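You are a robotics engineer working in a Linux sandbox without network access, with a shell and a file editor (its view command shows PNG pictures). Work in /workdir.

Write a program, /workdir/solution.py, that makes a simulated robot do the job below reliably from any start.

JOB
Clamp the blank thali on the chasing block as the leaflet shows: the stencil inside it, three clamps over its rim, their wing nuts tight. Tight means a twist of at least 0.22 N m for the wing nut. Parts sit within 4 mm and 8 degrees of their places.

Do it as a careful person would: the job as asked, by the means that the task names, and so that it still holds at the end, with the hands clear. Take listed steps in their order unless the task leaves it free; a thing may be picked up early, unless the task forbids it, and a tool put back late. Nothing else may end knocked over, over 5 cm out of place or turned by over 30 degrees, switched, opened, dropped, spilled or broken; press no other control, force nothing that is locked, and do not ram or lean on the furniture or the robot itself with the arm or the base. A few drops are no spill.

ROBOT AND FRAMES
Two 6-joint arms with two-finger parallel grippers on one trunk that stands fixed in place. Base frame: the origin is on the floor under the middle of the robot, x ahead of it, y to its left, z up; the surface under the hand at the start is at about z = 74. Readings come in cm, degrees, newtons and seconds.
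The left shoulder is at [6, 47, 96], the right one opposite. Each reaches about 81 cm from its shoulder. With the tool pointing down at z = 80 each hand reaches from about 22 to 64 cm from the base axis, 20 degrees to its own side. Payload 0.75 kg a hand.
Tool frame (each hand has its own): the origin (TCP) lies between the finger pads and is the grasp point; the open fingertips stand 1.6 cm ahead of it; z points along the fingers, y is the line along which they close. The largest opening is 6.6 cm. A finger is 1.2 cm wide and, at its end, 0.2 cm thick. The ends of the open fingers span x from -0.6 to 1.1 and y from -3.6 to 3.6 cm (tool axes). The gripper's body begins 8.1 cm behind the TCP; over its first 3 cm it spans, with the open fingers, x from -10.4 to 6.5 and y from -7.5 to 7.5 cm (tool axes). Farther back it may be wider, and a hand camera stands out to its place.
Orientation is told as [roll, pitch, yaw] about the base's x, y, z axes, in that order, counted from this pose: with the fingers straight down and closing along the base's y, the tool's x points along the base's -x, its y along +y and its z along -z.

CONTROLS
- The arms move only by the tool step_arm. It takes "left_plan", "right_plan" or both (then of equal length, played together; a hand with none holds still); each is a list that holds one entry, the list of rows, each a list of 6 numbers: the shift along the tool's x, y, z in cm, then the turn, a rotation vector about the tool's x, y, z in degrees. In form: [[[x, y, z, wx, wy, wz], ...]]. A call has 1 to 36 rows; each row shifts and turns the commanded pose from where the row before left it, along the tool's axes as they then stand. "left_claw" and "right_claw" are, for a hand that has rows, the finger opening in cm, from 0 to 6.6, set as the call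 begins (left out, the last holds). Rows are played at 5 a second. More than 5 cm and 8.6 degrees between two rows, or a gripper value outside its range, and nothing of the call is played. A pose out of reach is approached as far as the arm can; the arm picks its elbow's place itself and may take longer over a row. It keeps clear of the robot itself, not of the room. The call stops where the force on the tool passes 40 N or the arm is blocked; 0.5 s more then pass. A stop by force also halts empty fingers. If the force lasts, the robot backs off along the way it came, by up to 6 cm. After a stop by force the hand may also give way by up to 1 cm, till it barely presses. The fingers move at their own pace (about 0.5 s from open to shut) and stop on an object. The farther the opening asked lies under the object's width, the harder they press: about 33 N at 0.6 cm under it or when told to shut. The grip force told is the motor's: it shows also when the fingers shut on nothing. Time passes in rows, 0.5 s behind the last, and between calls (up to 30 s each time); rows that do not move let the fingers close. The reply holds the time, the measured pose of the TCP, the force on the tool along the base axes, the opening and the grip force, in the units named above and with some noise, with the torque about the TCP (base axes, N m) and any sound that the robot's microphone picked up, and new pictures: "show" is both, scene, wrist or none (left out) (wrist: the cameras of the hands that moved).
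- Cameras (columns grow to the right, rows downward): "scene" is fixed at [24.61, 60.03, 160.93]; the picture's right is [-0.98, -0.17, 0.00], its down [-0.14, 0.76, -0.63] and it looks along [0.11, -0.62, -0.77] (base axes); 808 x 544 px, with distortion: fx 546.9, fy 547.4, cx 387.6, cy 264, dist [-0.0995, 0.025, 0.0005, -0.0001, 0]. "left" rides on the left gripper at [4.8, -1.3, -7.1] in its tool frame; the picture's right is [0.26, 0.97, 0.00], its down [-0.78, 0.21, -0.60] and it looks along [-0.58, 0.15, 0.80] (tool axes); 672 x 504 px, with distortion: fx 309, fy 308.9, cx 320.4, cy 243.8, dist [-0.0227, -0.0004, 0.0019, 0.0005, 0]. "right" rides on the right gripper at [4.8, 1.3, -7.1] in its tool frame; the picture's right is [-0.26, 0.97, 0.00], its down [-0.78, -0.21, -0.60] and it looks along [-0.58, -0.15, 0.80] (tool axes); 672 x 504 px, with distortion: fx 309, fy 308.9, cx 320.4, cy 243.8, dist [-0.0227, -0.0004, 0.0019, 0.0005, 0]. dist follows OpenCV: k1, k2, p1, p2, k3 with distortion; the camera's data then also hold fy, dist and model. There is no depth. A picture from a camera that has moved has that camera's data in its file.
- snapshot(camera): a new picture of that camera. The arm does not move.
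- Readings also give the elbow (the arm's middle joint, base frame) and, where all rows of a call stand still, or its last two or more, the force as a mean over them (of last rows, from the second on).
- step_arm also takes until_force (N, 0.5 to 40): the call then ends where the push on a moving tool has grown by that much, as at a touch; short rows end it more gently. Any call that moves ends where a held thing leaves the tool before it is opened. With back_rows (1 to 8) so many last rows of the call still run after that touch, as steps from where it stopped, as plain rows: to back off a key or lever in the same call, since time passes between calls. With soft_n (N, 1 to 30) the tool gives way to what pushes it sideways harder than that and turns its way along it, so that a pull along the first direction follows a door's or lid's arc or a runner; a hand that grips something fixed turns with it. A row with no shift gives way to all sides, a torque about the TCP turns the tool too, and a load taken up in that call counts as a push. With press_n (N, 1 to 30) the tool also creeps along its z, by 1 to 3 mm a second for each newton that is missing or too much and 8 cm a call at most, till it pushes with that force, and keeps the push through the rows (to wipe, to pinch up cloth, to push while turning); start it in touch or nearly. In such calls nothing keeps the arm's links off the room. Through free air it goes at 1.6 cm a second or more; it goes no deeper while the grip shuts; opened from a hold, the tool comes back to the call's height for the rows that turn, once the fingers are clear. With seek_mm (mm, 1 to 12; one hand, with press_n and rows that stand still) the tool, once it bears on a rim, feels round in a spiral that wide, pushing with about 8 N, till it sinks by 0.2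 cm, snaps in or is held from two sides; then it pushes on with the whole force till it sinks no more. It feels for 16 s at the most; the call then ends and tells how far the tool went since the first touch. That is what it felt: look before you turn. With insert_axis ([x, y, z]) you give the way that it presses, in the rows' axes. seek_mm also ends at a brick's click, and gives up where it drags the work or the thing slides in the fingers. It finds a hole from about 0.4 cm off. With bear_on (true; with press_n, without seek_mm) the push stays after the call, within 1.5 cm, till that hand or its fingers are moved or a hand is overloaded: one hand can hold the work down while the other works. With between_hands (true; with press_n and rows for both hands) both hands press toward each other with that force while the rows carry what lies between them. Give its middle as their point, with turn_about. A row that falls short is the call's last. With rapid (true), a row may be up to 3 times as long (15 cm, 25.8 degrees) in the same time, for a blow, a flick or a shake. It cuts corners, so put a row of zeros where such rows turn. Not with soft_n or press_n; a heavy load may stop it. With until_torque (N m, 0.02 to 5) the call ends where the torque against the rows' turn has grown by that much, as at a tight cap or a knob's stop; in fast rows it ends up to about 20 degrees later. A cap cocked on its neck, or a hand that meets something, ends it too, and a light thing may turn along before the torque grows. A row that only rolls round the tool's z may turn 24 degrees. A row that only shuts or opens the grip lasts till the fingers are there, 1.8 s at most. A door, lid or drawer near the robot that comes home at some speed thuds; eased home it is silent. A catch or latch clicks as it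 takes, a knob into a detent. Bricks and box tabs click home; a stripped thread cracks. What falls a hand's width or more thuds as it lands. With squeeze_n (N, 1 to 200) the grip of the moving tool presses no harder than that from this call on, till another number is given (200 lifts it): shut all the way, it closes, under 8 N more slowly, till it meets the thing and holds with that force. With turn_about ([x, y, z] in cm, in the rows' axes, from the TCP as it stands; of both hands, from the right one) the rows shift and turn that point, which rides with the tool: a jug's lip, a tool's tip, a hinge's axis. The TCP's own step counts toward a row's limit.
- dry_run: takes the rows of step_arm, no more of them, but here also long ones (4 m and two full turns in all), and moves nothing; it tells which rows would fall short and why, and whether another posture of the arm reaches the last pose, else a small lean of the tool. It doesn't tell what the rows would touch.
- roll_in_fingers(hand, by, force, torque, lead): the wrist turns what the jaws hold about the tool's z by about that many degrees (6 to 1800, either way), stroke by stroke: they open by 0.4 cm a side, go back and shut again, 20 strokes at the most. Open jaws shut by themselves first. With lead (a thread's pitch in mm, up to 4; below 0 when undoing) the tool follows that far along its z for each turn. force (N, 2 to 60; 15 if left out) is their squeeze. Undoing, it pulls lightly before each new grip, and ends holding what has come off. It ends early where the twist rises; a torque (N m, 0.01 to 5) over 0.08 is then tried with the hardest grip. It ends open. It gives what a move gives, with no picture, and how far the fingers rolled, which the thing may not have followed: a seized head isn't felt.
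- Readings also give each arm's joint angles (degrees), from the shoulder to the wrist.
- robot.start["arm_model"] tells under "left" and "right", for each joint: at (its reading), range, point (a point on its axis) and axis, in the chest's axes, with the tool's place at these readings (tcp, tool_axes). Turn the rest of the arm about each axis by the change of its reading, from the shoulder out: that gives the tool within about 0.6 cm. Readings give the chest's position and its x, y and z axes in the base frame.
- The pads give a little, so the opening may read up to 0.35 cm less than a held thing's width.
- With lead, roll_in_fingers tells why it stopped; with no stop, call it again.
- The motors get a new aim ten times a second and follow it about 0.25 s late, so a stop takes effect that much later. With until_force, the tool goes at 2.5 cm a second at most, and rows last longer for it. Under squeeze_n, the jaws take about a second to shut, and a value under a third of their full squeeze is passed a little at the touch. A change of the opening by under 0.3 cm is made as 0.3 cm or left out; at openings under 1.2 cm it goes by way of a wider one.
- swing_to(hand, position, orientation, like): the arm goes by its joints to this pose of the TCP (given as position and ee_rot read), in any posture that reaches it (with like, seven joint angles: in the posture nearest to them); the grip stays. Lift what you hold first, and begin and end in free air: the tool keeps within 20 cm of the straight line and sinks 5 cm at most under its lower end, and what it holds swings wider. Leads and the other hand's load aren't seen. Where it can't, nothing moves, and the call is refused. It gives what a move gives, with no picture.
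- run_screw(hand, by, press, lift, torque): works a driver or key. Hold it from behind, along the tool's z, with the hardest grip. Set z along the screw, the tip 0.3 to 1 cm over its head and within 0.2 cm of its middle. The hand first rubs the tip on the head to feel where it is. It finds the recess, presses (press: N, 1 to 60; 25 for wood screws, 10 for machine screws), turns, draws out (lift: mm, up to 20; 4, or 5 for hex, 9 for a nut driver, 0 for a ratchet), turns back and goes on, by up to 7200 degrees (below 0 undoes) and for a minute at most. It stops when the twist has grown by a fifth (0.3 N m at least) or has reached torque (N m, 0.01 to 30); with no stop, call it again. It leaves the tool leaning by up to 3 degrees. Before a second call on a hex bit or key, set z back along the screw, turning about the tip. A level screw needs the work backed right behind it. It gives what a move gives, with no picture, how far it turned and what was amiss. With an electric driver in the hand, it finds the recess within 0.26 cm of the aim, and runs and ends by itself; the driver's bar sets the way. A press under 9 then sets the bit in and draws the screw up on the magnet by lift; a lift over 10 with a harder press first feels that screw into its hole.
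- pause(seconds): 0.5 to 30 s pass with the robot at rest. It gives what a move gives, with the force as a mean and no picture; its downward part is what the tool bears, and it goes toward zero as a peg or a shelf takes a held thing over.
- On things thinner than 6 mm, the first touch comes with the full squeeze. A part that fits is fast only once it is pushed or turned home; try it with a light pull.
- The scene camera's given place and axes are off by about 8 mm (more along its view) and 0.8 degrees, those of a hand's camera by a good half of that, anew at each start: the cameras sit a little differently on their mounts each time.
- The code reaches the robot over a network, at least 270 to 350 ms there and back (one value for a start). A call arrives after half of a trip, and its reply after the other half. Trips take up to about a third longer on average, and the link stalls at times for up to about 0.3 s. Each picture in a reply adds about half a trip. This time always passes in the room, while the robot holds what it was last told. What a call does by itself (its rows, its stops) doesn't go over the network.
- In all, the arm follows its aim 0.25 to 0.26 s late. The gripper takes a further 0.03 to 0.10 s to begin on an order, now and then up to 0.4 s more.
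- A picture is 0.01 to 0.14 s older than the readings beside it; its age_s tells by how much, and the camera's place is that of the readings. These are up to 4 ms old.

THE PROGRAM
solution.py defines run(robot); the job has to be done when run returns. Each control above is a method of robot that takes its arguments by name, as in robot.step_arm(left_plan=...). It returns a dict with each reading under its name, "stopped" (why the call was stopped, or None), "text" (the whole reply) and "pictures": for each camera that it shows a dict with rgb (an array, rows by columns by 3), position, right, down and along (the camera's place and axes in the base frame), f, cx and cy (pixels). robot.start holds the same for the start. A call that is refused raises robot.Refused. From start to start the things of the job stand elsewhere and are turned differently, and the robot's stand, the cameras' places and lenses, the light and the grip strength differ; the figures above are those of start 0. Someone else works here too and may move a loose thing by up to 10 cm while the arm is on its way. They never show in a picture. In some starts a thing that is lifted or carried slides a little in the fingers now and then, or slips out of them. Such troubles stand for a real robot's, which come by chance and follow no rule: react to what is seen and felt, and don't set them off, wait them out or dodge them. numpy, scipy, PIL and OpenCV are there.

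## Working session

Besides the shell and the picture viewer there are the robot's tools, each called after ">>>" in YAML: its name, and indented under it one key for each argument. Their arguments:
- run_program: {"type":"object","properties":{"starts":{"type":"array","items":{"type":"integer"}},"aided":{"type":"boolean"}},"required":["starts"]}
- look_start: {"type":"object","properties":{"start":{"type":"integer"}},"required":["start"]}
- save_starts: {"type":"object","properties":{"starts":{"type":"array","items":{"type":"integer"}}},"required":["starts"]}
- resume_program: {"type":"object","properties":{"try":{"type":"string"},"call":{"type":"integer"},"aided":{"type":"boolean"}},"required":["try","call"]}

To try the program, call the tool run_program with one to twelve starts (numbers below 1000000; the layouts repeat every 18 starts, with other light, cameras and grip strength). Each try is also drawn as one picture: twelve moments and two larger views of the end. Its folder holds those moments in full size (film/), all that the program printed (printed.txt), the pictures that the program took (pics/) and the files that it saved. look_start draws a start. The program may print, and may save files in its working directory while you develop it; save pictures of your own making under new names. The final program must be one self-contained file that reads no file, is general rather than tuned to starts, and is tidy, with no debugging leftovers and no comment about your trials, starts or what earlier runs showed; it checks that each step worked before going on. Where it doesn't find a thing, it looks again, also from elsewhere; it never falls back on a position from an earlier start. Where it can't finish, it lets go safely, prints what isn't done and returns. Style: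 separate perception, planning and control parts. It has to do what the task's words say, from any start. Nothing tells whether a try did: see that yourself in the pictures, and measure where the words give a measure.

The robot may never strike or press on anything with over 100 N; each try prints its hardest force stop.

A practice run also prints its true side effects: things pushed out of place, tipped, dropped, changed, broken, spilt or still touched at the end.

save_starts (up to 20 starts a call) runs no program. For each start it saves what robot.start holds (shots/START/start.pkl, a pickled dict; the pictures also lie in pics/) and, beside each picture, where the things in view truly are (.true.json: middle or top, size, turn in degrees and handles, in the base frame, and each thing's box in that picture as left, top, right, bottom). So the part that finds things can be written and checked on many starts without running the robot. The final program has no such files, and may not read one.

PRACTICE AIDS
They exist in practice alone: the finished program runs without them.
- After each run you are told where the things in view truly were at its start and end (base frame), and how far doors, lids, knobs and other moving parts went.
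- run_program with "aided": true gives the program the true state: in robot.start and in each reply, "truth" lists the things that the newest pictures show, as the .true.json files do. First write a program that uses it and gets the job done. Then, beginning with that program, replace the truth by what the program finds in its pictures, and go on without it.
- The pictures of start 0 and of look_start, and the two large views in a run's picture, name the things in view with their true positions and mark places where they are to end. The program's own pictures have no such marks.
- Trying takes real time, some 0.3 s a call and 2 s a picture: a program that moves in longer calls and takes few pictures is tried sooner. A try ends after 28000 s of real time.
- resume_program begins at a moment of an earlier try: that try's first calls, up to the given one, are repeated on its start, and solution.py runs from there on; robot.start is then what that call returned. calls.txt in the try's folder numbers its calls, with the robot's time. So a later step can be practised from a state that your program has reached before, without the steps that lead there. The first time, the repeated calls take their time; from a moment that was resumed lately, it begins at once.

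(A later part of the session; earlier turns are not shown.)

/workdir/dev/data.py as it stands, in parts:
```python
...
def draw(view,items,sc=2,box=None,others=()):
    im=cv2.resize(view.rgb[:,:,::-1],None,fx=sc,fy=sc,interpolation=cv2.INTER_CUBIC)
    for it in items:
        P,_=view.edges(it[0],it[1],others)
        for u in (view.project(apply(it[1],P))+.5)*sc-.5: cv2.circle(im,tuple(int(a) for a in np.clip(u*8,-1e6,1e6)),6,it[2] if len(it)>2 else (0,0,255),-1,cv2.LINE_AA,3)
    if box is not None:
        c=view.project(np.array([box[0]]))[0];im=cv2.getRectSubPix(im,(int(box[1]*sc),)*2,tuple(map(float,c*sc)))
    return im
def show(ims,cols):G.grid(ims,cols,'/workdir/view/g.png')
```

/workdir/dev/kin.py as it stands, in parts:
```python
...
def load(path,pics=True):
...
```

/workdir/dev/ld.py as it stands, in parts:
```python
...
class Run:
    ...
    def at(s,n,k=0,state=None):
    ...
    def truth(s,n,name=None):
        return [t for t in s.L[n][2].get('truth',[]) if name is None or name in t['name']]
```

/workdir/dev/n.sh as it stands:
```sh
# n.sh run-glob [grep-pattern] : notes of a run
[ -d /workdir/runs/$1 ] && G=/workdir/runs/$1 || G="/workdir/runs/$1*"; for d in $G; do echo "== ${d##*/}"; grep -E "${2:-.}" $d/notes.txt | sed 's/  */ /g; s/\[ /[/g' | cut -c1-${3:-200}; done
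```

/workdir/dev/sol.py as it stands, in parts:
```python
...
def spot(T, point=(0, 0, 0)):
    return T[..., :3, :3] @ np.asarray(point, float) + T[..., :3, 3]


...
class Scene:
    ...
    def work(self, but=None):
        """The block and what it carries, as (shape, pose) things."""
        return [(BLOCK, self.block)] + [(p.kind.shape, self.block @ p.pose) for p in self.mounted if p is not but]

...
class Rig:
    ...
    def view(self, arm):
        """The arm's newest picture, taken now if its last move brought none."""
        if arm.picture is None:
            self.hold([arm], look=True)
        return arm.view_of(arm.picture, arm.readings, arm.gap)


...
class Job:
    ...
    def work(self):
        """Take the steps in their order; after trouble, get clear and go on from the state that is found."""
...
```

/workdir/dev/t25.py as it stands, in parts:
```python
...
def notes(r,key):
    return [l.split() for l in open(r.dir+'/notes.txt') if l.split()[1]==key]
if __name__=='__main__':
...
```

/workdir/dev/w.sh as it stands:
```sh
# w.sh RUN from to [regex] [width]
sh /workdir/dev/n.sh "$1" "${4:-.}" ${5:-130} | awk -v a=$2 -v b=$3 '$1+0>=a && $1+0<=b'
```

```bash
cd /workdir && sh dev/w.sh 029_start115 425 520 '' 170 | head -90; ls runs | tail -30
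```

```text
429 down [-0.06 -0.04 -0.09]
430 gap 0.99 1.07
431 grip 0.74 109 0.99 [-0.14 0.01 0.29 6.99 -2.44 -2.84]
431 mount 3.13 2
432 grip 0.75 105 0.99 [-0.02 0.03 0.09 1.48 -1.53 0.79]
432 block 0.43 99 [0.47 -0.42 0.04 1.43 -0.36 -2.38]
432 aim 0.36 82 [-0.08 -0.14 0.04] [0.47 0.1 3.07 -1.75 0.15 0. ]
435 grip 0.76 104 0.99 [0.03 0.01 -0.09 0.52 0.22 -0.4 ]
435 block 0.77 153 [1.13 -1.1 -0.09 -0.63 -0.48 -7.05]
435 aim 0.74 151 [0.36 -0.29 -0.06] [0.07 0.38 1.74 0.53 0.64 -0. ]
437 grip 0.74 104 0.99 [0. -0. -0.02 -0.09 -0.25 0.03]
437 block 0.78 142 [0.53 -0.54 -0.26 -1.2 -0.06 -2.78]
437 aim 0.75 143 [0.24 -0.24 -0.14] [-0.02 -0.04 1.84 0.26 -0.27 0. ]
438 lower 0 [-0.11 -0.08 1.53] [0. 0.] 0.99
439 lower 0 [0.01 0.04 1.2 ] [0.07 0.05] 0.99
440 lower 0 [0.06 -0.02 1.16] [0.07 0.03] 0.99
441 lower 1 [0.05 -0.11 1.12] [0.03 0.04] 0.99
442 lower 2 [0.01 0.02 1.15] [-0.01 0.12] 0.99
443 lower 3 [-0.13 -0.02 1.11] [-0.02 0.11] 0.99
444 lower 4 [-0.04 -0.15 1.16] [0.11 0.16] 0.99
445 lower 5 [-0.15 -0.16 1.11] [0.06 0.26] 0.99
446 lower 6 [0.04 0.32 0.9 ] [0.24 0.31] 0.99
447 lower 0 [0.1 0.15 0.71] [0.19 0.2 ] 0.99
448 lower 0 [0.07 0.14 0.35] [0.19 0.2 ] 0.99
449 lower 0 [0.1 0.1 0.34] [0.19 0.2 ] 0.99
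450 lower 1 [0.11 0.1 0.31] [0.19 0.2 ] 0.99
451 lower 2 [0.13 0.06 0.3 ] [0.19 0.2 ] 0.99
452 lower 3 [0.07 0.05 0.33] [0.19 0.2 ] 0.99
453 lower 4 [0.11 -0.01 0.32] [0.19 0.2 ] 0.99
454 lower 5 [0.03 -0.15 0.39] [0.19 0.2 ] 0.99
455 lower 6 [0.05 -0.09 0.4 ] [0.19 0.2 ] 0.96
459 SEAT wing nut 0.40 [0.26 -0.3 -0.35 -7.96 0.83 -20.16]
459 TROUBLE Trouble('the wing nut does not sit on its seat')
464 block 0.64 453 [-0.91 0.75 0.04 -0.69 0.29 5.82]
475 inspect wing nut [31.25 -19. 80.99] 0.24 [31.98 -16.41 81.23] 58.42
478 inspect wing nut [40.75 -19.25 80.99] 0.23 [38.82 -19.46 79.6 ] 2.39
481 inspect wing nut [47.25 -12.5 80.99] 0.24 [47.78 -11.61 79.9 ] 39.11
484 inspect wing nut [38.25 -19.5 80.99] 0.22 [38.71 -19.4 79.87] 3.13
493 inspect wing nut [42. -3.5 80.99] 0.27 [42.48 -4.31 80.22] 4.16
496 inspect wing nut [46.25 -7.75 80.99] 0.25 [46.68 -6.65 79.99] 41.46
499 inspect wing nut [47. -11. 80.99] 0.26 [46.76 -9.45 79.71] 2.16
502 inspect wing nut [46.75 -14. 80.99] 0.24 [46.68 -10.52 79.5 ] 19.00
502 PLAN wing nut right 6.92 seated True move [-0. 0. 0.] at [25.22 16.7 75.36] 86.00 width 1.07 shown 0.41 leans 42.17 45.09
504 pre 0.79 150 [-0.33 -0.36 -0.17]
507 down [-0.08 -0. -0.18]
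508 gap 0.99 1.07
509 grip 0.82 59 0.99 [-0.01 -0.04 0.29 -7.38 -5.93 -3.99]
509 mount 3.68 0
510 grip 0.81 61 0.99 [0.01 -0.02 0.01 -0.75 0.06 0.17]
510 block 0.82 70 [-0.17 0. -0.25 -0.7 -0.76 0.14]
510 aim 0.80 69 [-0.09 -0.01 -0.06] [-0.22 0.16 3.48 1.16 0.34 -0. ]
513 grip 0.80 61 0.99 [0. 0.01 -0. 0.17 0.12 0.31]
513 block 0.88 75 [-0.01 -0.06 -0.18 -0.02 -1.04 0.43]
513 aim 0.85 75 [-0.04 -0.04 -0.02] [0.06 0.03 1.76 -0.08 -0.64 -0. ]
514 lower 0 [-0.06 0.04 1.49] [0. 0.] 0.99
515 lower 0 [-0.03 0.03 1.18] [0.04 -0.03] 0.99
516 lower 0 [0.05 0.04 0.89] [0.06 -0.05] 0.99
517 lower 0 [-0.03 -0.13 0.38] [0.02 -0.08] 0.99
518 lower 0 [0.03 -0.08 -0.06] [0.02 -0.08] 0.99
026_start5
026_start7
026_start8
027_start13
027_start17
027_start30
027_start32
027_start44
027_start46
027_start5
027_start7
027_start9
028_start108
028_start109
028_start110
028_start111
028_start112
028_start113
028_start114
028_start115
028_start116
029_start114
029_start115
029_start116
029_start118
029_start119
029_start120
029_start121
029_start123
029_start124
```

```bash
cd /workdir && sh dev/w.sh 029_start115 395 428 '' 170 | head -40; echo; sh dev/w.sh 029_start115 520 900 'PLAN|SEAT|TROUBLE|inspect|block|FORK|STROKE|stroke|turned|pre|gap' 150 | head -70
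```

```text
395 gaps [0.72, 0.72]
396 turned None [0.95 0.8 -0.03 0. 0. -6.7 ] [-4.2, 29.4, 6.6] [-17.3, -17.1, 4.3]
397 turned None [0.96 0.54 -0.03 0. 0. -3.41] [-2.0, 32.4, 4.4] [-12.4, -20.1, 4.5]
398 turned None [0.96 0.52 -0.03 0. 0. -3.41] [1.8, 34.0, 5.3] [17.5, -7.9, -0.3]
403 block 0.78 404 [-0.02 0.03 0.06 -0.21 0.54 0.07]
403 stroke [1.04 0.55 -0.02 0. 0. -3.34] [1.47 0.13 -0.04 0. 0. -18.19]
403 STROKE [-1.36 -0.58 0.04 0. 0. 18.19] [-1.36 -0.58 0.04 0. 0. 18.19] [np.float64(48.0), np.float64(0.0)]
405 block 0.63 384 [0.08 -0.08 0.05 -0.04 -0.47 -0.03]
409 handle [-0.07 0. -0.12]
410 block 0.75 499 [-0.19 -0.05 0.02 -0.24 -0.02 0.15]
414 handle [0.01 -0.03 -0.14]
415 gaps [0.72, 0.72]
416 turned None [2. 0.69 -0.04 0. 0. -10.36] [-3.6, 37.0, 8.7] [-17.1, -23.9, 6.1]
417 turned stopped in row 5 (left hand): the force on the tool passed its limit at 40 N (the readings are from after the stop); the commanded pose is now the measured one
422 block 0.69 496 [-0.1 -0.07 -0.01 -0.32 -0.03 -0.01]
422 stroke [-0.37 -0.23 -0.03 0. 0. 3.34] [-0.37 -0.23 -0.03 0. 0. 3.34]
422 PLAN wing nut left 4.98 seated True move [0. 0. -0.] at [30.28 27.51 75.13] 99.48 width 1.07 shown 0.75 leans 42.15 60.83
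424 pre 0.68 65 [-0.06 0.17 0.01]

522 SEAT wing nut 0.87 [0.06 0.02 0.02 0.2 -0.15 0.25]
522 FORK right [0. -0. 0.] 0.00
523 block 0.77 169 [0.08 -0.01 -0.06 -0.64 -0.15 0.1 ]
642 inspect wing nut [31. -19. 81.01] 0.18 [32.79 -16.66 83.28] 142.04
645 inspect wing nut [36. -19. 81.01] 0.25 [34.29 -17.91 79.58] 8.52
648 inspect wing nut [46.75 -14. 81.01] 0.28 [46.92 -9.51 79.98] 6.09
651 inspect wing nut [34.25 -17.5 81.01] 0.18 [34.86 -18. 79.63] 4.27
660 inspect wing nut [41.25 -3.25 81.01] 0.29 [41.25 -3.29 80.12] 39.16
663 inspect wing nut [46.75 -14. 81.01] 0.80 [47.32 -16.99 82.91] 0.42
663 PLAN wing nut right 0.15 seated True move [0. 0. 0.] at [47.32 -16.98 84.24] 0.42 width 4.20 shown 0.84 leans 0.19 0.28
664 pre 0.82 115 [0.09 -0.05 -0.03]
668 gap 4.08 4.20
670 TROUBLE Trouble('stopped on the way: stopped in row 4 (right hand): the force on the tool passed its limit at 40 N (the readings are from after th
678 inspect wing nut [47.68 -17.05 84.43] 0.23 [44.85 -17.76 83.98] 73.09
679 block 0.61 549 [-2.62 -2.19 0.03 -0.43 0.4 -7.8 ]
690 inspect wing nut [40. -18.25 81.01] 0.31 [41.55 -17.68 81.93] 136.29
691 inspect wing nut [40. -18.25 81.01] 0.24 [41.23 -17.87 82.23] 135.87
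694 inspect wing nut [37.75 -19.25 81.01] 0.22 [36.94 -19.4 79.62] 1.02
697 inspect wing nut [35. -19.5 81.01] 0.23 [34.02 -19.73 79.45] 15.70
700 inspect wing nut [29.75 -17.25 81.01] 0.20 [29.04 -16.39 79.56] 8.04
709 inspect wing nut [40. -18.25 81.01] 0.30 [41.53 -17.84 81.99] 135.20
712 inspect wing nut [39.75 -4. 81.01] 0.36 [40.87 -4.11 81.47] 130.00
713 inspect wing nut [39.75 -4. 81.01] 0.28 [38.44 -3.35 82.09] 145.24
716 inspect wing nut [43.75 -11.25 81.01] 0.33 [43.66 -9.07 79.52] 7.84
717 inspect wing nut [43.75 -11.25 81.01] 0.24 [43.88 -9.81 81.42] 72.57
720 inspect wing nut [42.5 -7.25 81.01] 0.28 [43.13 -8.53 79.69] 5.10
720 TROUBLE Trouble('no wing nut within reach')
724 block 0.61 518 [-0.27 -0.36 -0.02 -0.31 0.33 -0.22]
735 inspect wing nut [39.75 -18.5 81.01] 0.24 [42.57 -18.89 83.85] 140.81
738 inspect wing nut [36.5 -19.5 81.01] 0.23 [34.02 -19.28 80.21] 62.69
741 inspect wing nut [29.5 -17. 81.01] 0.20 [29.39 -16.78 79.63] 2.37
744 inspect wing nut [34. -19.5 81.01] 0.18 [35. -19.4 81.31] 98.70
753 inspect wing nut [39.5 -4. 81.01] 0.29 [40.15 -4.42 79.75] 1.21
756 inspect wing nut [40. -18.25 81.01] 0.22 [41.52 -17.79 85.03] 177.26
759 inspect wing nut [43.75 -11.25 81.01] 0.28 [43.28 -9.29 80.68] 27.73
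762 inspect wing nut [32. -3.75 81.01] 0.18 [32.94 -4.03 81.05] 39.39
762 TROUBLE Trouble('no wing nut within reach')
766 block 0.63 501 [-0.07 -0.12 -0.01 -0.38 0.21 -0.21]
777 inspect wing nut [39.75 -18.5 81.02] 0.28 [41.39 -17.55 82.03] 148.05
780 inspect wing nut [36.5 -19.5 81.02] 0.24 [34.03 -19.26 80.26] 57.09
783 inspect wing nut [34. -19.5 81.02] 0.27 [34.09 -19.45 79.74] 5.05
786 inspect wing nut [29.75 -17.25 81.02] 0.24 [29.38 -16.44 79.7 ] 6.62
795 inspect wing nut [39.25 -3.75 81.02] 0.24 [40.6 -4.18 79.98] 14.04
798 inspect wing nut [30.75 -4.25 81.02] 0.38 [30.81 -4.11 79.45] 1.40
799 inspect wing nut [30.75 -4.25 81.02] 0.27 [31.09 -4.4 79.75] 4.87
802 inspect wing nut [27.25 -9.25 81.02] 0.18 [27.9 -9.86 79.37] 15.17
805 inspect wing nut [42.25 -6.75 81.02] 0.19 [43.48 -7.76 82.5 ] 146.08
805 TROUBLE Trouble('no wing nut within reach')
809 block 0.62 500 [-0.06 -0.08 0. -0.21 0.25 -0.06]
820 inspect wing nut [39.75 -18.5 81.02] 0.27 [41.42 -17.52 82.03] 147.68
823 inspect wing nut [37.25 -19.5 81.02] 0.20 [40.61 -18.58 82.41] 1.32
826 inspect wing nut [34.5 -19.5 81.02] 0.23 [34.24 -19.26 79.23] 12.03
829 inspect wing nut [29.5 -17. 81.02] 0.28 [30.55 -17.5 79.17] 8.60
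838 inspect wing nut [39.75 -18.5 81.02] 0.22 [38.6 -18.88 79.67] 0.66
841 inspect wing nut [37.5 -19.5 81.02] 0.19 [37.49 -19.29 79.56] 1.14
844 inspect wing nut [34.5 -19.75 81.02] 0.23 [34.64 -20.37 81.22] 129.52
847 inspect wing nut [43. -15. 81.02] 0.20 [43.44 -10.81 81.55] 45.43
847 TROUBLE Trouble('no wing nut within reach')
851 block 0.75 311 [-0.05 -0.1 0.01 0.03 0.51 0.18]
862 inspect wing nut [39.75 -18.5 81.02] 0.25 [41.38 -17.58 82.04] 146.93
865 inspect wing nut [36.5 -19.5 81.02] 0.21 [34.55 -18.91 79.55] 11.82
868 inspect wing nut [29.75 -17.25 81.02] 0.20 [29.74 -17.13 79.67] 0.39
871 inspect wing nut [34. -19.5 81.02] 0.20 [33.33 -19.23 79.7 ] 2.43
880 inspect wing nut [39.5 -4.25 81.02] 0.31 [41.3 -4.37 80. ] 40.78
881 inspect wing nut [39.5 -4.25 81.02] 0.24 [40.87 -4.41 80.29] 40.10
884 inspect wing nut [40. -18.25 81.02] 0.76 [43.06 -18.26 82.99] 0.61
884 PLAN wing nut right 0.13 seated True move [-0. -0. 0.] at [43.05 -18.26 84.36] 0.61 width 4.20 shown 0.84 leans 0.71 0.76
885 pre 0.78 119 [0.02 0.04 -0.06]
890 gap 4.14 4.20
891 TROUBLE Trouble('the wing nut has slipped')
```

```bash
cd /workdir && cat src/d_perception.py
```

```text
# ======================================================================================
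# Perception: edge fitting
# ======================================================================================

def picture_pose(picture):
    axes = np.c_[picture['right'], picture['down'], picture['along']]
    return frame(Rotation.from_matrix(axes).as_matrix(), picture['position'])


def contrast(change):
    """Strength of a change of log colour; hue counts for more than brightness."""
    grey = change.mean(-1, keepdims=True)
    return np.sqrt(grey[..., 0] ** 2 + 3 * ((change - grey) ** 2).sum(-1))


def edge_weight(strength):
    return np.clip((strength - .03) / .12, 0, 1)


def edge_maps(image, spread):
    """Blurred edge evidence for each of eight directions."""
    dx, dy = (cv2.Sobel(image, -1, *order, ksize=3) / 4 for order in ((1, 0), (0, 1)))
    angles = np.arange(8, dtype=np.float32) * np.float32(np.pi / 8)
    maps = np.array([contrast(dx * np.cos(a) + dy * np.sin(a)) for a in angles])
    maps = (edge_weight(maps) * (maps > .88 * maps.max(0))).astype(np.float32)
    disc = cv2.getStructuringElement(cv2.MORPH_ELLIPSE, (2 * spread + 1,) * 2)
    maps = np.array([cv2.GaussianBlur(cv2.dilate(m, disc), (0, 0), .7 * spread) for m in maps])
    return maps - .5 * maps.mean(0)


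def edge_direction(tangent):
    return np.round(np.arctan2(tangent[..., 0], -tangent[..., 1]) * 8 / np.pi).astype(int) % 8


class View:
    """A picture with its lens, its pose, and the mask of what the fingers hide."""

    def __init__(self, picture, pose, cast=0.):
        self.rgb, self.pose, self.cast = np.asarray(picture['rgb']), pose, cast
        self.focal = np.array([picture['f'], picture.get('fy', picture['f'])])
        self.centre = np.array([picture['cx'], picture['cy']])
        self.lens = np.array(picture.get('dist', np.zeros(5)), float)
        self.hidden = np.zeros(self.rgb.shape[:2], np.uint8)

    @cached_property
    def image(self):
        return cv2.GaussianBlur(np.log(self.rgb.astype(np.float32) + 25), (0, 0), .7)

    @cached_property
    def tones(self):
        """Red over green, green over blue and brightness, less the camera's cast."""
        r, g, b = np.moveaxis(cv2.GaussianBlur(np.log(self.rgb.astype(np.float32) + 12), (0, 0), 1.2), -1, 0)
        return np.stack([r - g, g - b, (r + g + b) / 3], -1) - np.float32(self.cast)

    def pixels(self, points):
        """Where points, given in the camera's frame, show."""
        x = np.clip(points[..., :2] / np.maximum(points[..., 2:], .3), -20, 20)
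        r = np.minimum((x * x).sum(-1, keepdims=True), 4)
        k1, k2, p1, p2, _ = self.lens
        p = np.array([p2, p1])
        return (x * (1 + k1 * r + k2 * r * r + 2 * (x @ p)[..., None]) + r * p) * self.focal + self.centre

    def project(self, points):
        return self.pixels(apply(inv(self.pose), points))

    def cells(self, pixels):
        """Rows and columns of pixels, and whether they are in plain view."""
        size = np.array(self.hidden.shape[::-1])
        inside = ((pixels > 3) & (pixels < size - 4)).all(-1)
        column, row = np.moveaxis(np.where(inside[..., None], pixels, 0).round().astype(int), -1, 0)
        return row, column, inside & (self.hidden[row, column] == 0)

    def silhouette(self, shape, pose, grow=0):
        mask = np.zeros_like(self.hidden)
        for solid in shape.solids:
            cv2.fillConvexPoly(mask, cv2.convexHull(self.project(apply(pose, solid)).round().astype(np.int32)), 1)
        return cv2.dilate(mask, np.ones((2 * grow + 1,) * 2, np.uint8))

    def edges(self, shape, pose, others):
        """The shape's edge points that neither it nor the other (shape, pose) things hide."""
        points, tangents = shape.edges(spot(inv(pose) @ self.pose))
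        seen = apply(inv(self.pose) @ pose, points)
        keep = np.flatnonzero((seen[:, 2] > 1) & self.cells(self.pixels(seen))[2])
        for other, place in others:
            keep = keep[~other.hides(spot(inv(place) @ self.pose), apply(inv(place) @ pose, points[keep]))]
        return points[keep], tangents[keep]

    def match(self, pose, points, tangents, reach):
        """For each model point: how far off the picture's edge is, its weight, and the Jacobian."""
        M = inv(self.pose) @ pose
        seen = apply(M, points)
        at = self.pixels(seen)
        slopes = np.stack([(self.pixels(seen + .01 * M[:3, k]) - at) / .01 for k in range(3)], -1)
        along = unit(np.einsum('nij,nj->ni', slopes, tangents))
        across = np.c_[-along[:, 1], along[:, 0]]
        steps = np.arange(-reach - 2, reach + 2.1)
        probes = (at[:, None, None] + steps[:, None, None] * across[:, None, None]
                  + np.array([[-1.5], [0], [1.5]]) * along[:, None, None]).astype(np.float32)
        colours = cv2.remap(self.image, probes.reshape(len(at), -1, 2), None, cv2.INTER_LINEAR,
                            borderMode=cv2.BORDER_REPLICATE).reshape(len(at), -1, 3, 3).mean(2)
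        strength = contrast(colours[:, 2:] - colours[:, :-2])
        inner, steps = strength[:, 1:-1], steps[2:-2]
        merit = ((inner >= strength[:, :-2]) & (inner >= strength[:, 2:])) * np.sqrt(inner)
        merit = merit * np.exp(-.7 * (steps / reach) ** 2)
        i, j = np.arange(len(at)), merit.argmax(1)
        a, b, c = strength[i, j], strength[i, j + 1], strength[i, j + 2]
        miss = steps[j] + np.clip(.5 * (a - c) / np.minimum(a - 2 * b + c, -1e-6), -.5, .5)
        pull = np.einsum('nij,ni->nj', slopes, across)
        return miss, edge_weight(b) * (merit[i, j] > 0), np.c_[pull, np.radians(np.cross(points, pull))], across


@dataclass
class Fit:
    pose: np.ndarray
    quality: float = 0.
    count: int = 0
    information: np.ndarray = field(default_factory=lambda: np.zeros((6, 6)))


def fit(views, shape, pose, reaches=(8, 5, 3, 2, 2), slack=(1, 8), others=(), about=None):
    """Pull the shape's edges onto those of the pictures. Slack is the doubt about the given pose,
    as a shift and a turn of the shape, or else of the frame that it is held about."""
    size, prior = 6 + 2 * len(views), pose
    drift = np.full(size - 6, 1.5 if len(views) > 1 else .01)
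    stiffness = np.diag(1 / np.r_[np.broadcast_to(np.reshape(slack, (2, -1)), (2, 3)).ravel(), drift])
    if about is not None:
        stiffness[:6, :6] = stiffness[:6, :6] @ adjoint(inv(pose) @ about)
    stiffness = stiffness.T @ stiffness
    for reach in reaches:
        rows = []
        for k, view in enumerate(views):
            points, tangents = view.edges(shape, pose, others)
            if len(points):
                miss, weight, J, across = view.match(pose, points, tangents, reach)
                rows.append(np.c_[miss, weight, J, np.kron(np.eye(len(views))[k], across)])
        if not rows:
            return Fit(pose)
        rows = np.concatenate(rows)
        miss, weight, J = rows[:, 0], rows[:, 1], rows[:, 2:]
        strayed, x = np.r_[untwist(inv(prior) @ pose), 0 * drift], np.zeros(size)
        for scale in (1, .6, .35, .25):
            weighted = J.T * weight / (1 + ((miss - J @ x) / max(.6, scale * reach)) ** 2) ** 2
            x = np.linalg.solve(weighted @ J + stiffness, weighted @ miss - stiffness @ strayed)
        pose = pose @ twist(x[:6])
    quality = (weight * np.exp(-.5 * (miss - J @ x) ** 2)).sum() / (len(miss) + 5)
    return Fit(pose, quality, len(miss), (weighted @ J)[:6, :6])


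def best(fits):
    return max(fits, key=lambda f: f.quality)


def distinct(poses, scores, count, shape, apart):
    """The best poses, leaving out those that hardly differ from a better one."""
    marks = apply(poses, shape.middle + corners(*[(-1, 1)] * 3) * np.ptp(shape.vertices, axis=0) / 3)
    scores, chosen = scores.copy(), []
    while len(chosen) < count and np.isfinite(scores).any():
        chosen.append(scores.argmax())
        scores[norm(marks - marks[chosen[-1]], axis=-1).mean(-1) < apart] = -np.inf
    return poses[chosen]


def search(view, shape, poses, count, apart, spread=3, others=()):
    """Those of many similar poses whose edges agree best with the picture."""
    typical = poses[len(poses) // 2]
    points, tangents = shape.edges(spot(inv(typical) @ view.pose))
    for other, place in others:
        keep = ~other.hides(spot(inv(place) @ view.pose), apply(inv(place) @ typical, points))
        points, tangents = points[keep], tangents[keep]
    every = len(points) // 200 + 1
    maps, scores = edge_maps(view.image, spread), []
    for M in np.array_split(inv(view.pose) @ poses, len(poses) // 2000 + 1):
        at = view.pixels(apply(M, points[::every]))
        ahead = view.pixels(apply(M, (points + .05 * tangents)[::every]))
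        row, column, shown = view.cells(at)
        scores.append((maps[edge_direction(ahead - at), row, column] * shown).sum(1) / (shown.sum(1) + 20))
    return distinct(poses, np.concatenate(scores), count, shape, apart)


# ======================================================================================
# Perception: calibration
# ======================================================================================

def camera_mount(pictures, nominal):
    """The camera's true pose on the tool, from how the open fingers show in several pictures."""
    view = View(dict(pictures[0], rgb=np.max([p['rgb'] for p in pictures], 0)), nominal)
    fingers = finger_shape(OPEN)
    guesses = search(view, fingers, shift(*grid(span(1.5, .1), span(1.5, .1), span(2.4, .3))), 6, .25)
    found = best(fit([view], fingers, guess, slack=(1, .7)) for guess in guesses)
    return inv(found.pose) @ nominal


def block_in(view, guess, doubt):
    """Search a picture for the block, which stands within about so many cm of the guess."""
    step = np.clip(doubt / 20, .5, 1)
    places = guess @ shift(*grid(span(doubt, step), span(doubt, step), span(3, 1.5)))
    rims = [fit([view], BLOCK_RIMS, place, (16, 12, 8, 5, 3, 2), (3, 5))
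            for place in search(view, BLOCK_RIMS, places, 8, 2., spread=4)]
    rim = max(rims, key=lambda f: f.quality * min(f.count, 150)).pose
    turns = rim @ rot('z', np.arange(-60, 60, 4))
    scores = np.array([fit([view], BLOCK, turned, (6,), (.1, 2)).quality for turned in turns])
    return best(fit([view], BLOCK, turned, slack=(1, 4)) for turned in distinct(turns, scores, 4, BLOCK, 1.))


class Calibration:
    """Kalman filter over both arms' joint errors and the block's place, fed by sightings of the block."""
    ARM = {'left': 0, 'right': 8}

    def __init__(self):
        self.state = np.r_[np.zeros(16), 0, 0, TABLE_HEIGHT + BOARD_HEIGHT, 0]
        self.doubt = np.diag(np.r_[[1, 1, 1.5, 3.5, 3.5, 4, .7, .7] * 2, 100, 100, .3, 100] ** 2)
        self.mount = {}

    def offsets(self, side):
        return self.state[self.ARM[side]:][:6]

    def camera_on_tool(self, side, state=None):
        errors = (self.state if state is None else state)[self.ARM[side]:]
        return rot('x', errors[6]) @ rot('y', errors[7]) @ self.mount[side]

    def camera(self, side, joints, state=None):
        errors = (self.state if state is None else state)[self.ARM[side]:]
        return forward(side, joints + errors[:6]) @ self.camera_on_tool(side, state)

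    def block(self, state=None):
        x, y, z, turn = (self.state if state is None else state)[16:]
        return shift(x, y, z) @ rot('z', turn)

    def block_moved(self, pose, distance, angle):
        self.state[[16, 17, 19]] = *pose[:2, 3], self.state[19] + wrap(yaw(pose) - self.state[19])
        self.doubt[[16, 17, 19], [16, 17, 19]] += np.array([distance, distance, angle]) ** 2

    def update(self, side, joints, seen, information):
        """Take in the block's pose as the camera saw it."""
        def miss(state):
            return untwist(inv(seen) @ inv(self.camera(side, joints, state)) @ self.block(state))

        shake = adjoint(seen)
        noise = inv(.1 * information + 1e-4 * np.eye(6)) + shake @ np.diag([.06] * 3 + [.15] * 3) ** 2 @ shake.T
        state = self.state
        for _ in range(3):
            error, J = jacobian(miss, state)
            error = error + J @ (self.state - state)
            spread = J @ self.doubt @ J.T + noise
            surprise = error @ np.linalg.solve(spread, error)
            if surprise > 40:
                self.block_moved(self.block(), .3, 1.5)
                spread = J @ self.doubt @ J.T + noise * surprise / 20
            gain = self.doubt @ J.T @ inv(spread)
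            state = self.state - gain @ error
        self.state, self.doubt = state, self.doubt - gain @ spread @ gain.T
```

```bash
cd /workdir/dev && cat > /tmp/a.py <<'E'
from t25 import *
r=Run('029_start115')
ims=[]
for n in (432,435,458,459):
    j=r.at(n,k=0);v=r.view(n);sc=j.scene
    ims.append(draw(v,sc.work(),1))
    print(n,spot(sc.block),yaw(sc.block),[(p.kind.name,p.stud,round(yaw(inv(STUDS[p.stud or 0])@p.pose),1)) for p in sc.mounted])
show(ims,2)
for n in (422,435,459,464):
    print(n,[(t['name'][:12],t.get('middle'),t.get('turn')) for t in r.truth(n) if 'clamp' in t['name'] or 'block' in t['name'] or 'nut' in t['name']])
E
python3 /tmp/a.py 2>&1 || (cp /tmp/a.py a_tmp.py && python3 a_tmp.py)
```

```text
Traceback (most recent call last):
  File "/tmp/a.py", line 1, in <module>
    from t25 import *
ModuleNotFoundError: No module named 't25'
432 [ 38.81 -11.06  75.19] -34.46722911232496 [('thali', None, np.float64(-18.0)), ('stencil', None, np.float64(90.1)), ('clamp', 0, np.float64(-3.1)), ('clamp', 2, np.float64(2.3)), ('clamp', 1, np.float64(0.5)), ('wing nut', 1, np.float64(57.8))]
435 [ 38.81 -11.06  75.19] -34.46722911232496 [('thali', None, np.float64(-18.0)), ('stencil', None, np.float64(90.1)), ('clamp', 0, np.float64(-3.1)), ('clamp', 2, np.float64(2.3)), ('clamp', 1, np.float64(0.5)), ('wing nut', 1, np.float64(57.8))]
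458 [ 39.08 -12.27  75.19] -40.57839622632596 [('thali', None, np.float64(-18.0)), ('stencil', None, np.float64(90.1)), ('clamp', 0, np.float64(-3.1)), ('clamp', 2, np.float64(2.3)), ('clamp', 1, np.float64(0.5)), ('wing nut', 1, np.float64(57.8))]
459 [ 39.08 -12.27  75.19] -40.57839622632596 [('thali', None, np.float64(-18.0)), ('stencil', None, np.float64(90.1)), ('clamp', 0, np.float64(-3.1)), ('clamp', 2, np.float64(2.3)), ('clamp', 1, np.float64(0.5)), ('wing nut', 1, np.float64(57.8))]
422 [('chasing bloc', None, None), ('step clamp', None, None), ('step clamp', None, None), ('step clamp', None, None), ('wing nut', None, None), ('wing nut', None, None), ('wing nut', None, None), ('chasing bloc', None, None)]
435 [('chasing bloc', None, None), ('step clamp', None, None), ('step clamp', None, None), ('step clamp', None, None), ('wing nut', None, None), ('wing nut', None, None), ('wing nut', None, None), ('chasing bloc', None, None)]
459 [('chasing bloc', None, None), ('step clamp', None, None), ('step clamp', None, None), ('step clamp', None, None), ('wing nut', None, None), ('wing nut', None, None), ('wing nut', None, None)]
464 [('chasing bloc', None, None), ('step clamp', None, None), ('step clamp', None, None), ('step clamp', None, None), ('wing nut', None, None), ('wing nut', None, None), ('wing nut', None, None), ('chasing bloc', None, None)]
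```

View /workdir/view/g.png

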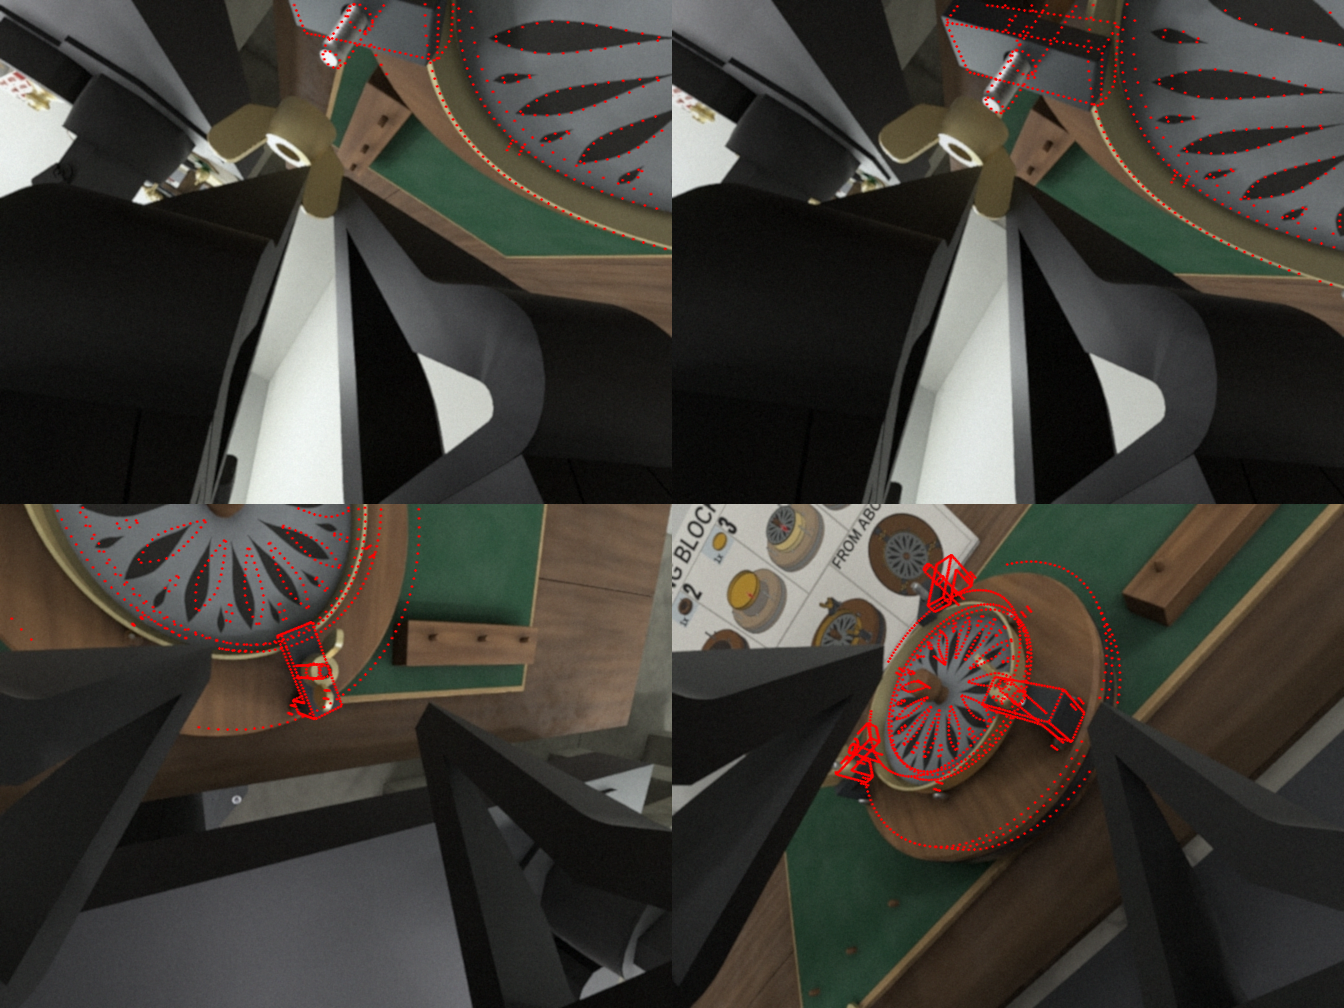

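```bash
cd /workdir/dev && cat > a_tmp.py <<'E'
from t25 import *
r=Run('029_start115')
for n in (422,432,435,459,464):
    print(n)
    for t in r.truth(n):
        if 'chasing' in t['name'] or 'clamp' in t['name']:print('  ',{k:v for k,v in t.items() if k not in('size','box','size_cm')})
E
python3 a_tmp.py | cut -c1-200
```

```text
422
   {'name': 'chasing block', 'centre': [39.0, -11.6, 79.9], 'yaw': -5.0, 'tilt': 0, 'foot_top_z': [75.2, 84.6]}
   {'name': 'step clamp', 'centre': [29.6, -16.0, 81.3], 'yaw': -159.0, 'tilt': 1, 'foot_top_z': [79.7, 83.0]}
   {'name': 'step clamp', 'centre': [40.0, -1.4, 81.3], 'yaw': 86.0, 'tilt': 1, 'foot_top_z': [79.6, 82.9]}
   {'name': 'step clamp', 'centre': [47.4, -17.5, 81.3], 'yaw': -38.0, 'tilt': 1, 'foot_top_z': [79.7, 83.0]}
   {'name': 'chasing set board', 'centre': [41.6, -10.4, 76.2], 'yaw': -90.0, 'tilt': 0, 'foot_top_z': [74.0, 78.4]}
   {'name': 'chasing block leaflet', 'centre': [72.3, -7.9, 87.3], 'yaw': -89.0, 'tilt': 0, 'foot_top_z': [74.0, 100.5]}
432
   {'name': 'chasing block', 'centre': [39.0, -11.6, 79.9], 'yaw': -5.0, 'tilt': 0, 'foot_top_z': [75.2, 84.6]}
   {'name': 'step clamp', 'centre': [29.6, -16.0, 81.3], 'yaw': -159.0, 'tilt': 1, 'foot_top_z': [79.7, 83.0]}
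   {'name': 'step clamp', 'centre': [40.0, -1.4, 81.3], 'yaw': 86.0, 'tilt': 1, 'foot_top_z': [79.6, 82.9]}
   {'name': 'step clamp', 'centre': [47.4, -17.5, 81.3], 'yaw': -38.0, 'tilt': 1, 'foot_top_z': [79.7, 83.0]}
   {'name': 'chasing set board', 'centre': [41.6, -10.4, 76.2], 'yaw': -90.0, 'tilt': 0, 'foot_top_z': [74.0, 78.4]}
   {'name': 'chasing block leaflet', 'centre': [72.3, -7.9, 87.3], 'yaw': -89.0, 'tilt': 0, 'foot_top_z': [74.0, 100.5]}
435
   {'name': 'chasing block', 'centre': [39.0, -11.6, 79.9], 'yaw': -5.0, 'tilt': 0, 'foot_top_z': [75.2, 84.6]}
   {'name': 'step clamp', 'centre': [29.6, -16.0, 81.3], 'yaw': -159.0, 'tilt': 1, 'foot_top_z': [79.7, 83.0]}
   {'name': 'step clamp', 'centre': [40.0, -1.4, 81.3], 'yaw': 86.0, 'tilt': 1, 'foot_top_z': [79.6, 82.9]}
   {'name': 'step clamp', 'centre': [47.4, -17.5, 81.3], 'yaw': -38.0, 'tilt': 1, 'foot_top_z': [79.7, 83.0]}
   {'name': 'chasing set board', 'centre': [41.6, -10.4, 76.2], 'yaw': -90.0, 'tilt': 0, 'foot_top_z': [74.0, 78.4]}
   {'name': 'chasing block leaflet', 'centre': [72.3, -7.9, 87.3], 'yaw': -89.0, 'tilt': 0, 'foot_top_z': [74.0, 100.5]}
459
   {'name': 'chasing block', 'centre': [39.0, -11.6, 79.9], 'yaw': -5.0, 'tilt': 0, 'foot_top_z': [75.2, 84.6]}
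   {'name': 'step clamp', 'centre': [29.6, -16.0, 81.3], 'yaw': -159.0, 'tilt': 1, 'foot_top_z': [79.7, 83.0]}
   {'name': 'step clamp', 'centre': [40.0, -1.4, 81.3], 'yaw': 86.0, 'tilt': 1, 'foot_top_z': [79.6, 82.9]}
   {'name': 'step clamp', 'centre': [47.4, -17.5, 81.3], 'yaw': -38.0, 'tilt': 1, 'foot_top_z': [79.7, 83.0]}
   {'name': 'chasing set board', 'centre': [41.6, -10.4, 76.2], 'yaw': -90.0, 'tilt': 0, 'foot_top_z': [74.0, 78.4]}
464
   {'name': 'chasing block', 'centre': [39.0, -11.6, 79.9], 'yaw': -5.0, 'tilt': 0, 'foot_top_z': [75.2, 84.6]}
   {'name': 'step clamp', 'centre': [29.6, -16.0, 81.3], 'yaw': -159.0, 'tilt': 1, 'foot_top_z': [79.7, 83.0]}
   {'name': 'step clamp', 'centre': [40.0, -1.4, 81.3], 'yaw': 86.0, 'tilt': 1, 'foot_top_z': [79.6, 82.9]}
   {'name': 'step clamp', 'centre': [47.4, -17.5, 81.3], 'yaw': -38.0, 'tilt': 1, 'foot_top_z': [79.7, 83.0]}
   {'name': 'chasing set board', 'centre': [41.6, -10.4, 76.2], 'yaw': -90.0, 'tilt': 0, 'foot_top_z': [74.0, 78.4]}
   {'name': 'chasing block leaflet', 'centre': [72.3, -7.9, 87.3], 'yaw': -89.0, 'tilt': 0, 'foot_top_z': [74.0, 100.5]}
```

```bash
cd /workdir/dev && cat > t38.py <<'E'
from t25 import *
import glob
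for d in sorted(glob.glob('/workdir/runs/02[79]_start*')):
    g=d.split('/')[-1];out=[]
    N=0
    for l in open(d+'/notes.txt'):
        w=l.replace('[',' ').replace(']',' ').split()
        if w[1]=='block':
            N+=1;q,c=float(w[2]),int(w[3]);x=list(map(float,w[4:10]))
            if int(w[0])>60 and c>40 and (abs(x[5])>2 or q<.5):out.append(f'{w[0]}:{q:.2f}/{c}/{x[5]:.1f}')
    print(g,N,' '.join(out))
E
python3 t38.py | cut -c1-260
```

```text
027_start13 41 453:0.71/638/2.3
027_start17 57 
027_start30 52 
027_start32 47 
027_start44 47 
027_start46 34 
027_start5 54 106:0.80/53/-2.1 293:0.71/638/2.2
027_start7 53 170:0.79/56/-2.4
027_start9 42 
029_start114 46 
029_start115 54 432:0.43/99/-2.4 435:0.77/153/-7.0 437:0.78/142/-2.8 464:0.64/453/5.8 679:0.61/549/-7.8
029_start116 35 
029_start118 43 
029_start119 75 200:0.71/303/12.3 336:0.64/498/-3.9 429:0.65/656/-12.7 446:0.71/497/-8.4 680:0.69/105/-2.0 693:0.74/173/-2.7
029_start120 59 66:0.56/50/2.2
029_start121 37 
029_start123 51 287:0.66/145/-2.2
029_start124 50 
```

```bash
cd /workdir && python3 - <<'E'
import glob,json,collections
c=collections.Counter()
for f in glob.glob('shots/*/pics/*.true.json')+glob.glob('shots/*/*.true.json'):
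    d=json.load(open(f));d=d if isinstance(d,list) else d.get('things',d)
    for t in d:c[t['name']]+=1
print(c)
E
cp -r src dev/src_028; cat dev/ed.py; cat src/h_control.py
```

```text
Counter({'wing nut': 162, 'step clamp': 159, 'chasing block': 54, 'blank brass thali': 54, 'leaf stencil': 54, 'chasing set board': 54, 'chasing block leaflet': 21})
def sub(f,a,b,n=1):
    import glob
    f=glob.glob('/workdir/src/'+f+'*')[0];s=open(f).read();assert s.count(a)>=1,(f,a);assert n==0 or s.count(a)==n,(f,a,s.count(a));open(f,'w').write(s.replace(a,b))
def cut(f,a,b,new):
    """replace from the start of a up to the start of b"""
    import glob
    f=glob.glob('/workdir/src/'+f+'*')[0];s=open(f).read();i=s.index(a);j=s.index(b,i+1) if b else len(s);open(f,'w').write(s[:i]+new+s[j:])
# ======================================================================================
# Control
# ======================================================================================

class Friction:
    """How far each joint rests from its command: a bias less a half width in its direction of travel."""

    def __init__(self):
        self.state = np.array([[0, .2], [.5, 1.], [.1, .4], [0, .2], [0, .3], [0, .3]])
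        self.doubt = np.tile(np.diag([.4, .25]) ** 2, (6, 1, 1))

    def lag(self, direction):
        return self.state[:, 0] - direction * self.state[:, 1]

    def learn(self, lag, direction, travel):
        self.doubt += np.diag([.06 ** 2 + min(travel / 60, .4) ** 2, .03 ** 2])
        for j in np.flatnonzero(direction):
            h = np.array([1, -direction[j]])
            gain = self.doubt[j] @ h / (h @ self.doubt[j] @ h + .16 ** 2)
            self.state[j] += gain * np.clip(lag[j] - h @ self.state[j], -1, 1)
            self.doubt[j] -= np.outer(gain, h @ self.doubt[j])
        self.state[:, 1] = np.clip(self.state[:, 1], .03, 2)


class Arm:
    """One arm's readings and command. Paths and poses are true ones, with the joint errors taken out."""
    LEAST_STEP = np.array([.04, .04, .06, .1, .1, .3])

    def __init__(self, side, reply, calibration):
        self.side, self.calibration, self.friction = side, calibration, Friction()
        self.outward = np.sign(SHOULDER[side][1])
        self.read(reply)
        self.aim, self.lens, self.cast, self.load = self.readings, self.picture, 0., None
        calibration.mount[side] = inv(self.tool) @ picture_pose(self.picture)

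    def read(self, reply):
        turn = Rotation.from_euler('xyz', reply[self.side + '_ee_rot'], degrees=True).as_matrix()
        self.readings = inverse(self.side, frame(turn @ DOWN[:3, :3], reply[self.side + '_position']))
        self.gap = reply[self.side + '_finger_gap']
        self.torque = np.array(reply[self.side + '_torque'])
        self.picture = (reply.get('pictures') or {}).get(self.side)

    @property
    def offsets(self):
        return self.calibration.offsets(self.side)

    @property
    def mount(self):
        return self.calibration.camera_on_tool(self.side)

    @property
    def joints(self):
        return self.readings + self.offsets

    @property
    def tool(self):
        return forward(self.side, self.joints)

    @property
    def carried(self):
        """The load, if there is one, as a list of (shape, pose) things."""
        return [(self.load.kind.shape, self.tool @ self.load.pose)] if self.load else []

    def view_of(self, picture, readings, gap):
        view = View(picture, self.calibration.camera(self.side, readings), self.cast)
        view.hidden = view.silhouette(finger_shape(gap), view.pose @ inv(self.calibration.mount[self.side]), 4)
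        return view

    def share_shown(self, points, gap):
        """The share of some points in the tool's frame that the camera sees past the fingers."""
        view = self.view_of(self.lens, self.readings, gap)
        return view.cells(view.pixels(apply(inv(self.mount), points)))[2].mean(-1)

    @property
    def twisting(self):
        """The torque against a clockwise roll of the tool."""
        return -self.torque @ self.tool[:3, 2]

    def aims(self, path):
        """Commands that make the joints follow the path in spite of friction, and their last directions."""
        at, aim, direction, aims = self.readings, self.aim, np.zeros(6), []
        for goal in path - self.offsets:
            moving = np.abs(goal - at) > self.LEAST_STEP
            direction = np.where(moving, np.sign(goal - at), direction)
            at = np.where(moving, goal, at)
            aim = np.where(moving, goal - self.friction.lag(direction), aim)
            aims.append(aim)
        return np.array(aims), direction

    def rows(self, aims):
        poses = forward(self.side, np.r_[[self.aim], aims])
        return untwist(inv(poses[:-1]) @ poses[1:]).round(5)


def row_load(rows):
    """Each row's size as a share of the largest one allowed."""
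    roll_only = (rows[:, :5] == 0).all(1)
    return np.maximum(norm(rows[:, :3], axis=1) / 4.8, norm(rows[:, 3:], axis=1) / np.where(roll_only, 23, 8.3))


class Rig:
    """Both arms, moved through step_arm."""

    def __init__(self, robot):
        self.robot, self.calibration = robot, Calibration()
        self.arms = {side: Arm(side, robot.start, self.calibration) for side in SIDES}

    def command(self, aims, claws=None, look=False, **options):
        """Play joint commands ({arm: rows of angles}); tell why the robot stopped short, if it did."""
        loads = np.max([row_load(arm.rows(a)) for arm, a in aims.items()], 0)
        marks = np.concatenate([k + np.linspace(0, 1, int(load * 1.05) + 2)[1:] if load > 1 else [k + 1]
                                for k, load in enumerate(loads)] + [[len(loads)]] * look)
        aims = {arm: np.stack([np.interp(marks, np.arange(len(a) + 1), joint) for joint in np.r_[[arm.aim], a].T], 1)
                for arm, a in aims.items()}
        options.update({arm.side + '_claw': float(np.clip(gap, 0, OPEN)) for arm, gap in (claws or {}).items()})
        for start in range(0, len(marks), 36):
            part = {arm: a[start:start + 36] for arm, a in aims.items()}
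            plans = {arm.side + '_plan': [arm.rows(a).tolist()] for arm, a in part.items()}
            show = 'wrist' if look and start + 36 >= len(marks) else 'none'
            try:
                reply = self.robot.step_arm(show=show, **plans, **options)
            except self.robot.Refused as refusal:
                raise Trouble(f'move refused: {refusal}')
            shortfalls = (line for line in reply['text'].splitlines() if 'out of reach' in line)
            stop = reply['stopped'] or next(shortfalls, None)
            for arm in self.arms.values():
                arm.read(reply)
            for arm, a in part.items():
                arm.aim = arm.readings if stop else a[-1]
            if stop:
                return stop
        return None

    def follow(self, paths, free=True, **options):
        """Move along joint paths ({arm: path}). Moves in free air teach the friction model."""
        plans = {arm: arm.aims(path) for arm, path in paths.items()}
        before = {arm: arm.readings for arm in paths}
        stop = self.command({arm: aims for arm, (aims, _) in plans.items()}, **options)
        if free and not stop:
            for arm, (_, direction) in plans.items():
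                arm.friction.learn(arm.readings - arm.aim, direction, norm((arm.readings - before[arm])[:5]))
        return stop

    def line(self, arm, goal, speed=1., **options):
        """Move the tool straight to a pose, by up to so many cm a row."""
        x = untwist(inv(arm.tool) @ goal)
        n = int(max(norm(x[:3]) / speed, norm(x[3:]) / 5)) + 1
        path = straight(arm.side, arm.tool, goal, n)
        jump = np.abs(np.diff(np.r_[[arm.joints], path], axis=0)).max()
        if path[:, 2].min() < min(25, arm.joints[2] - 1) or jump > 40:
            raise Trouble('the arm cannot go straight there')
        return self.follow({arm: path}, **options)

    def settle(self, arm, goal, within=.08, height=.15, tries=7):
        """Correct the tool's pose in free air till it is close enough."""
        for _ in range(tries):
            miss = spot(goal) - spot(arm.tool)
            if norm(miss[:2]) < within and abs(miss[2]) < height and norm(untwist(inv(arm.tool) @ goal)[3:]) < 1.2:
                return
            if self.line(arm, goal):
                return

    def nudge(self, arm, goal):
        """Correct what is left of an error where the fingers may be in touch, without pressing deeper."""
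        miss = spot(goal) - spot(arm.tool)
        if norm(miss) > .12:
            self.line(arm, shift(*np.clip(.7 * miss, -.2, .2)) @ goal, free=False)

    def roll(self, arm, degrees, pace, **options):
        """Turn the last joint alone, by so many degrees a row."""
        steps = np.linspace(0, degrees, int(abs(degrees) / pace) + 2)[1:]
        return self.command({arm: arm.aim + np.outer(steps, np.eye(6)[5])}, **options)

    def relax(self, arms):
        """Take the strain out of arms that have been pushing, so that they stay put when they let go."""
        aims = {arm: np.linspace(arm.aim, arm.readings - arm.friction.lag(0), 4)[1:] for arm in arms}
        return self.command(aims)

    def hold(self, arms, rows=1, **options):
        return self.command({arm: np.tile(arm.aim, (rows, 1)) for arm in arms}, **options)

    def view(self, arm):
        """The arm's newest picture, taken now if its last move brought none."""
        if arm.picture is None:
            self.hold([arm], look=True)
        return arm.view_of(arm.picture, arm.readings, arm.gap)
```

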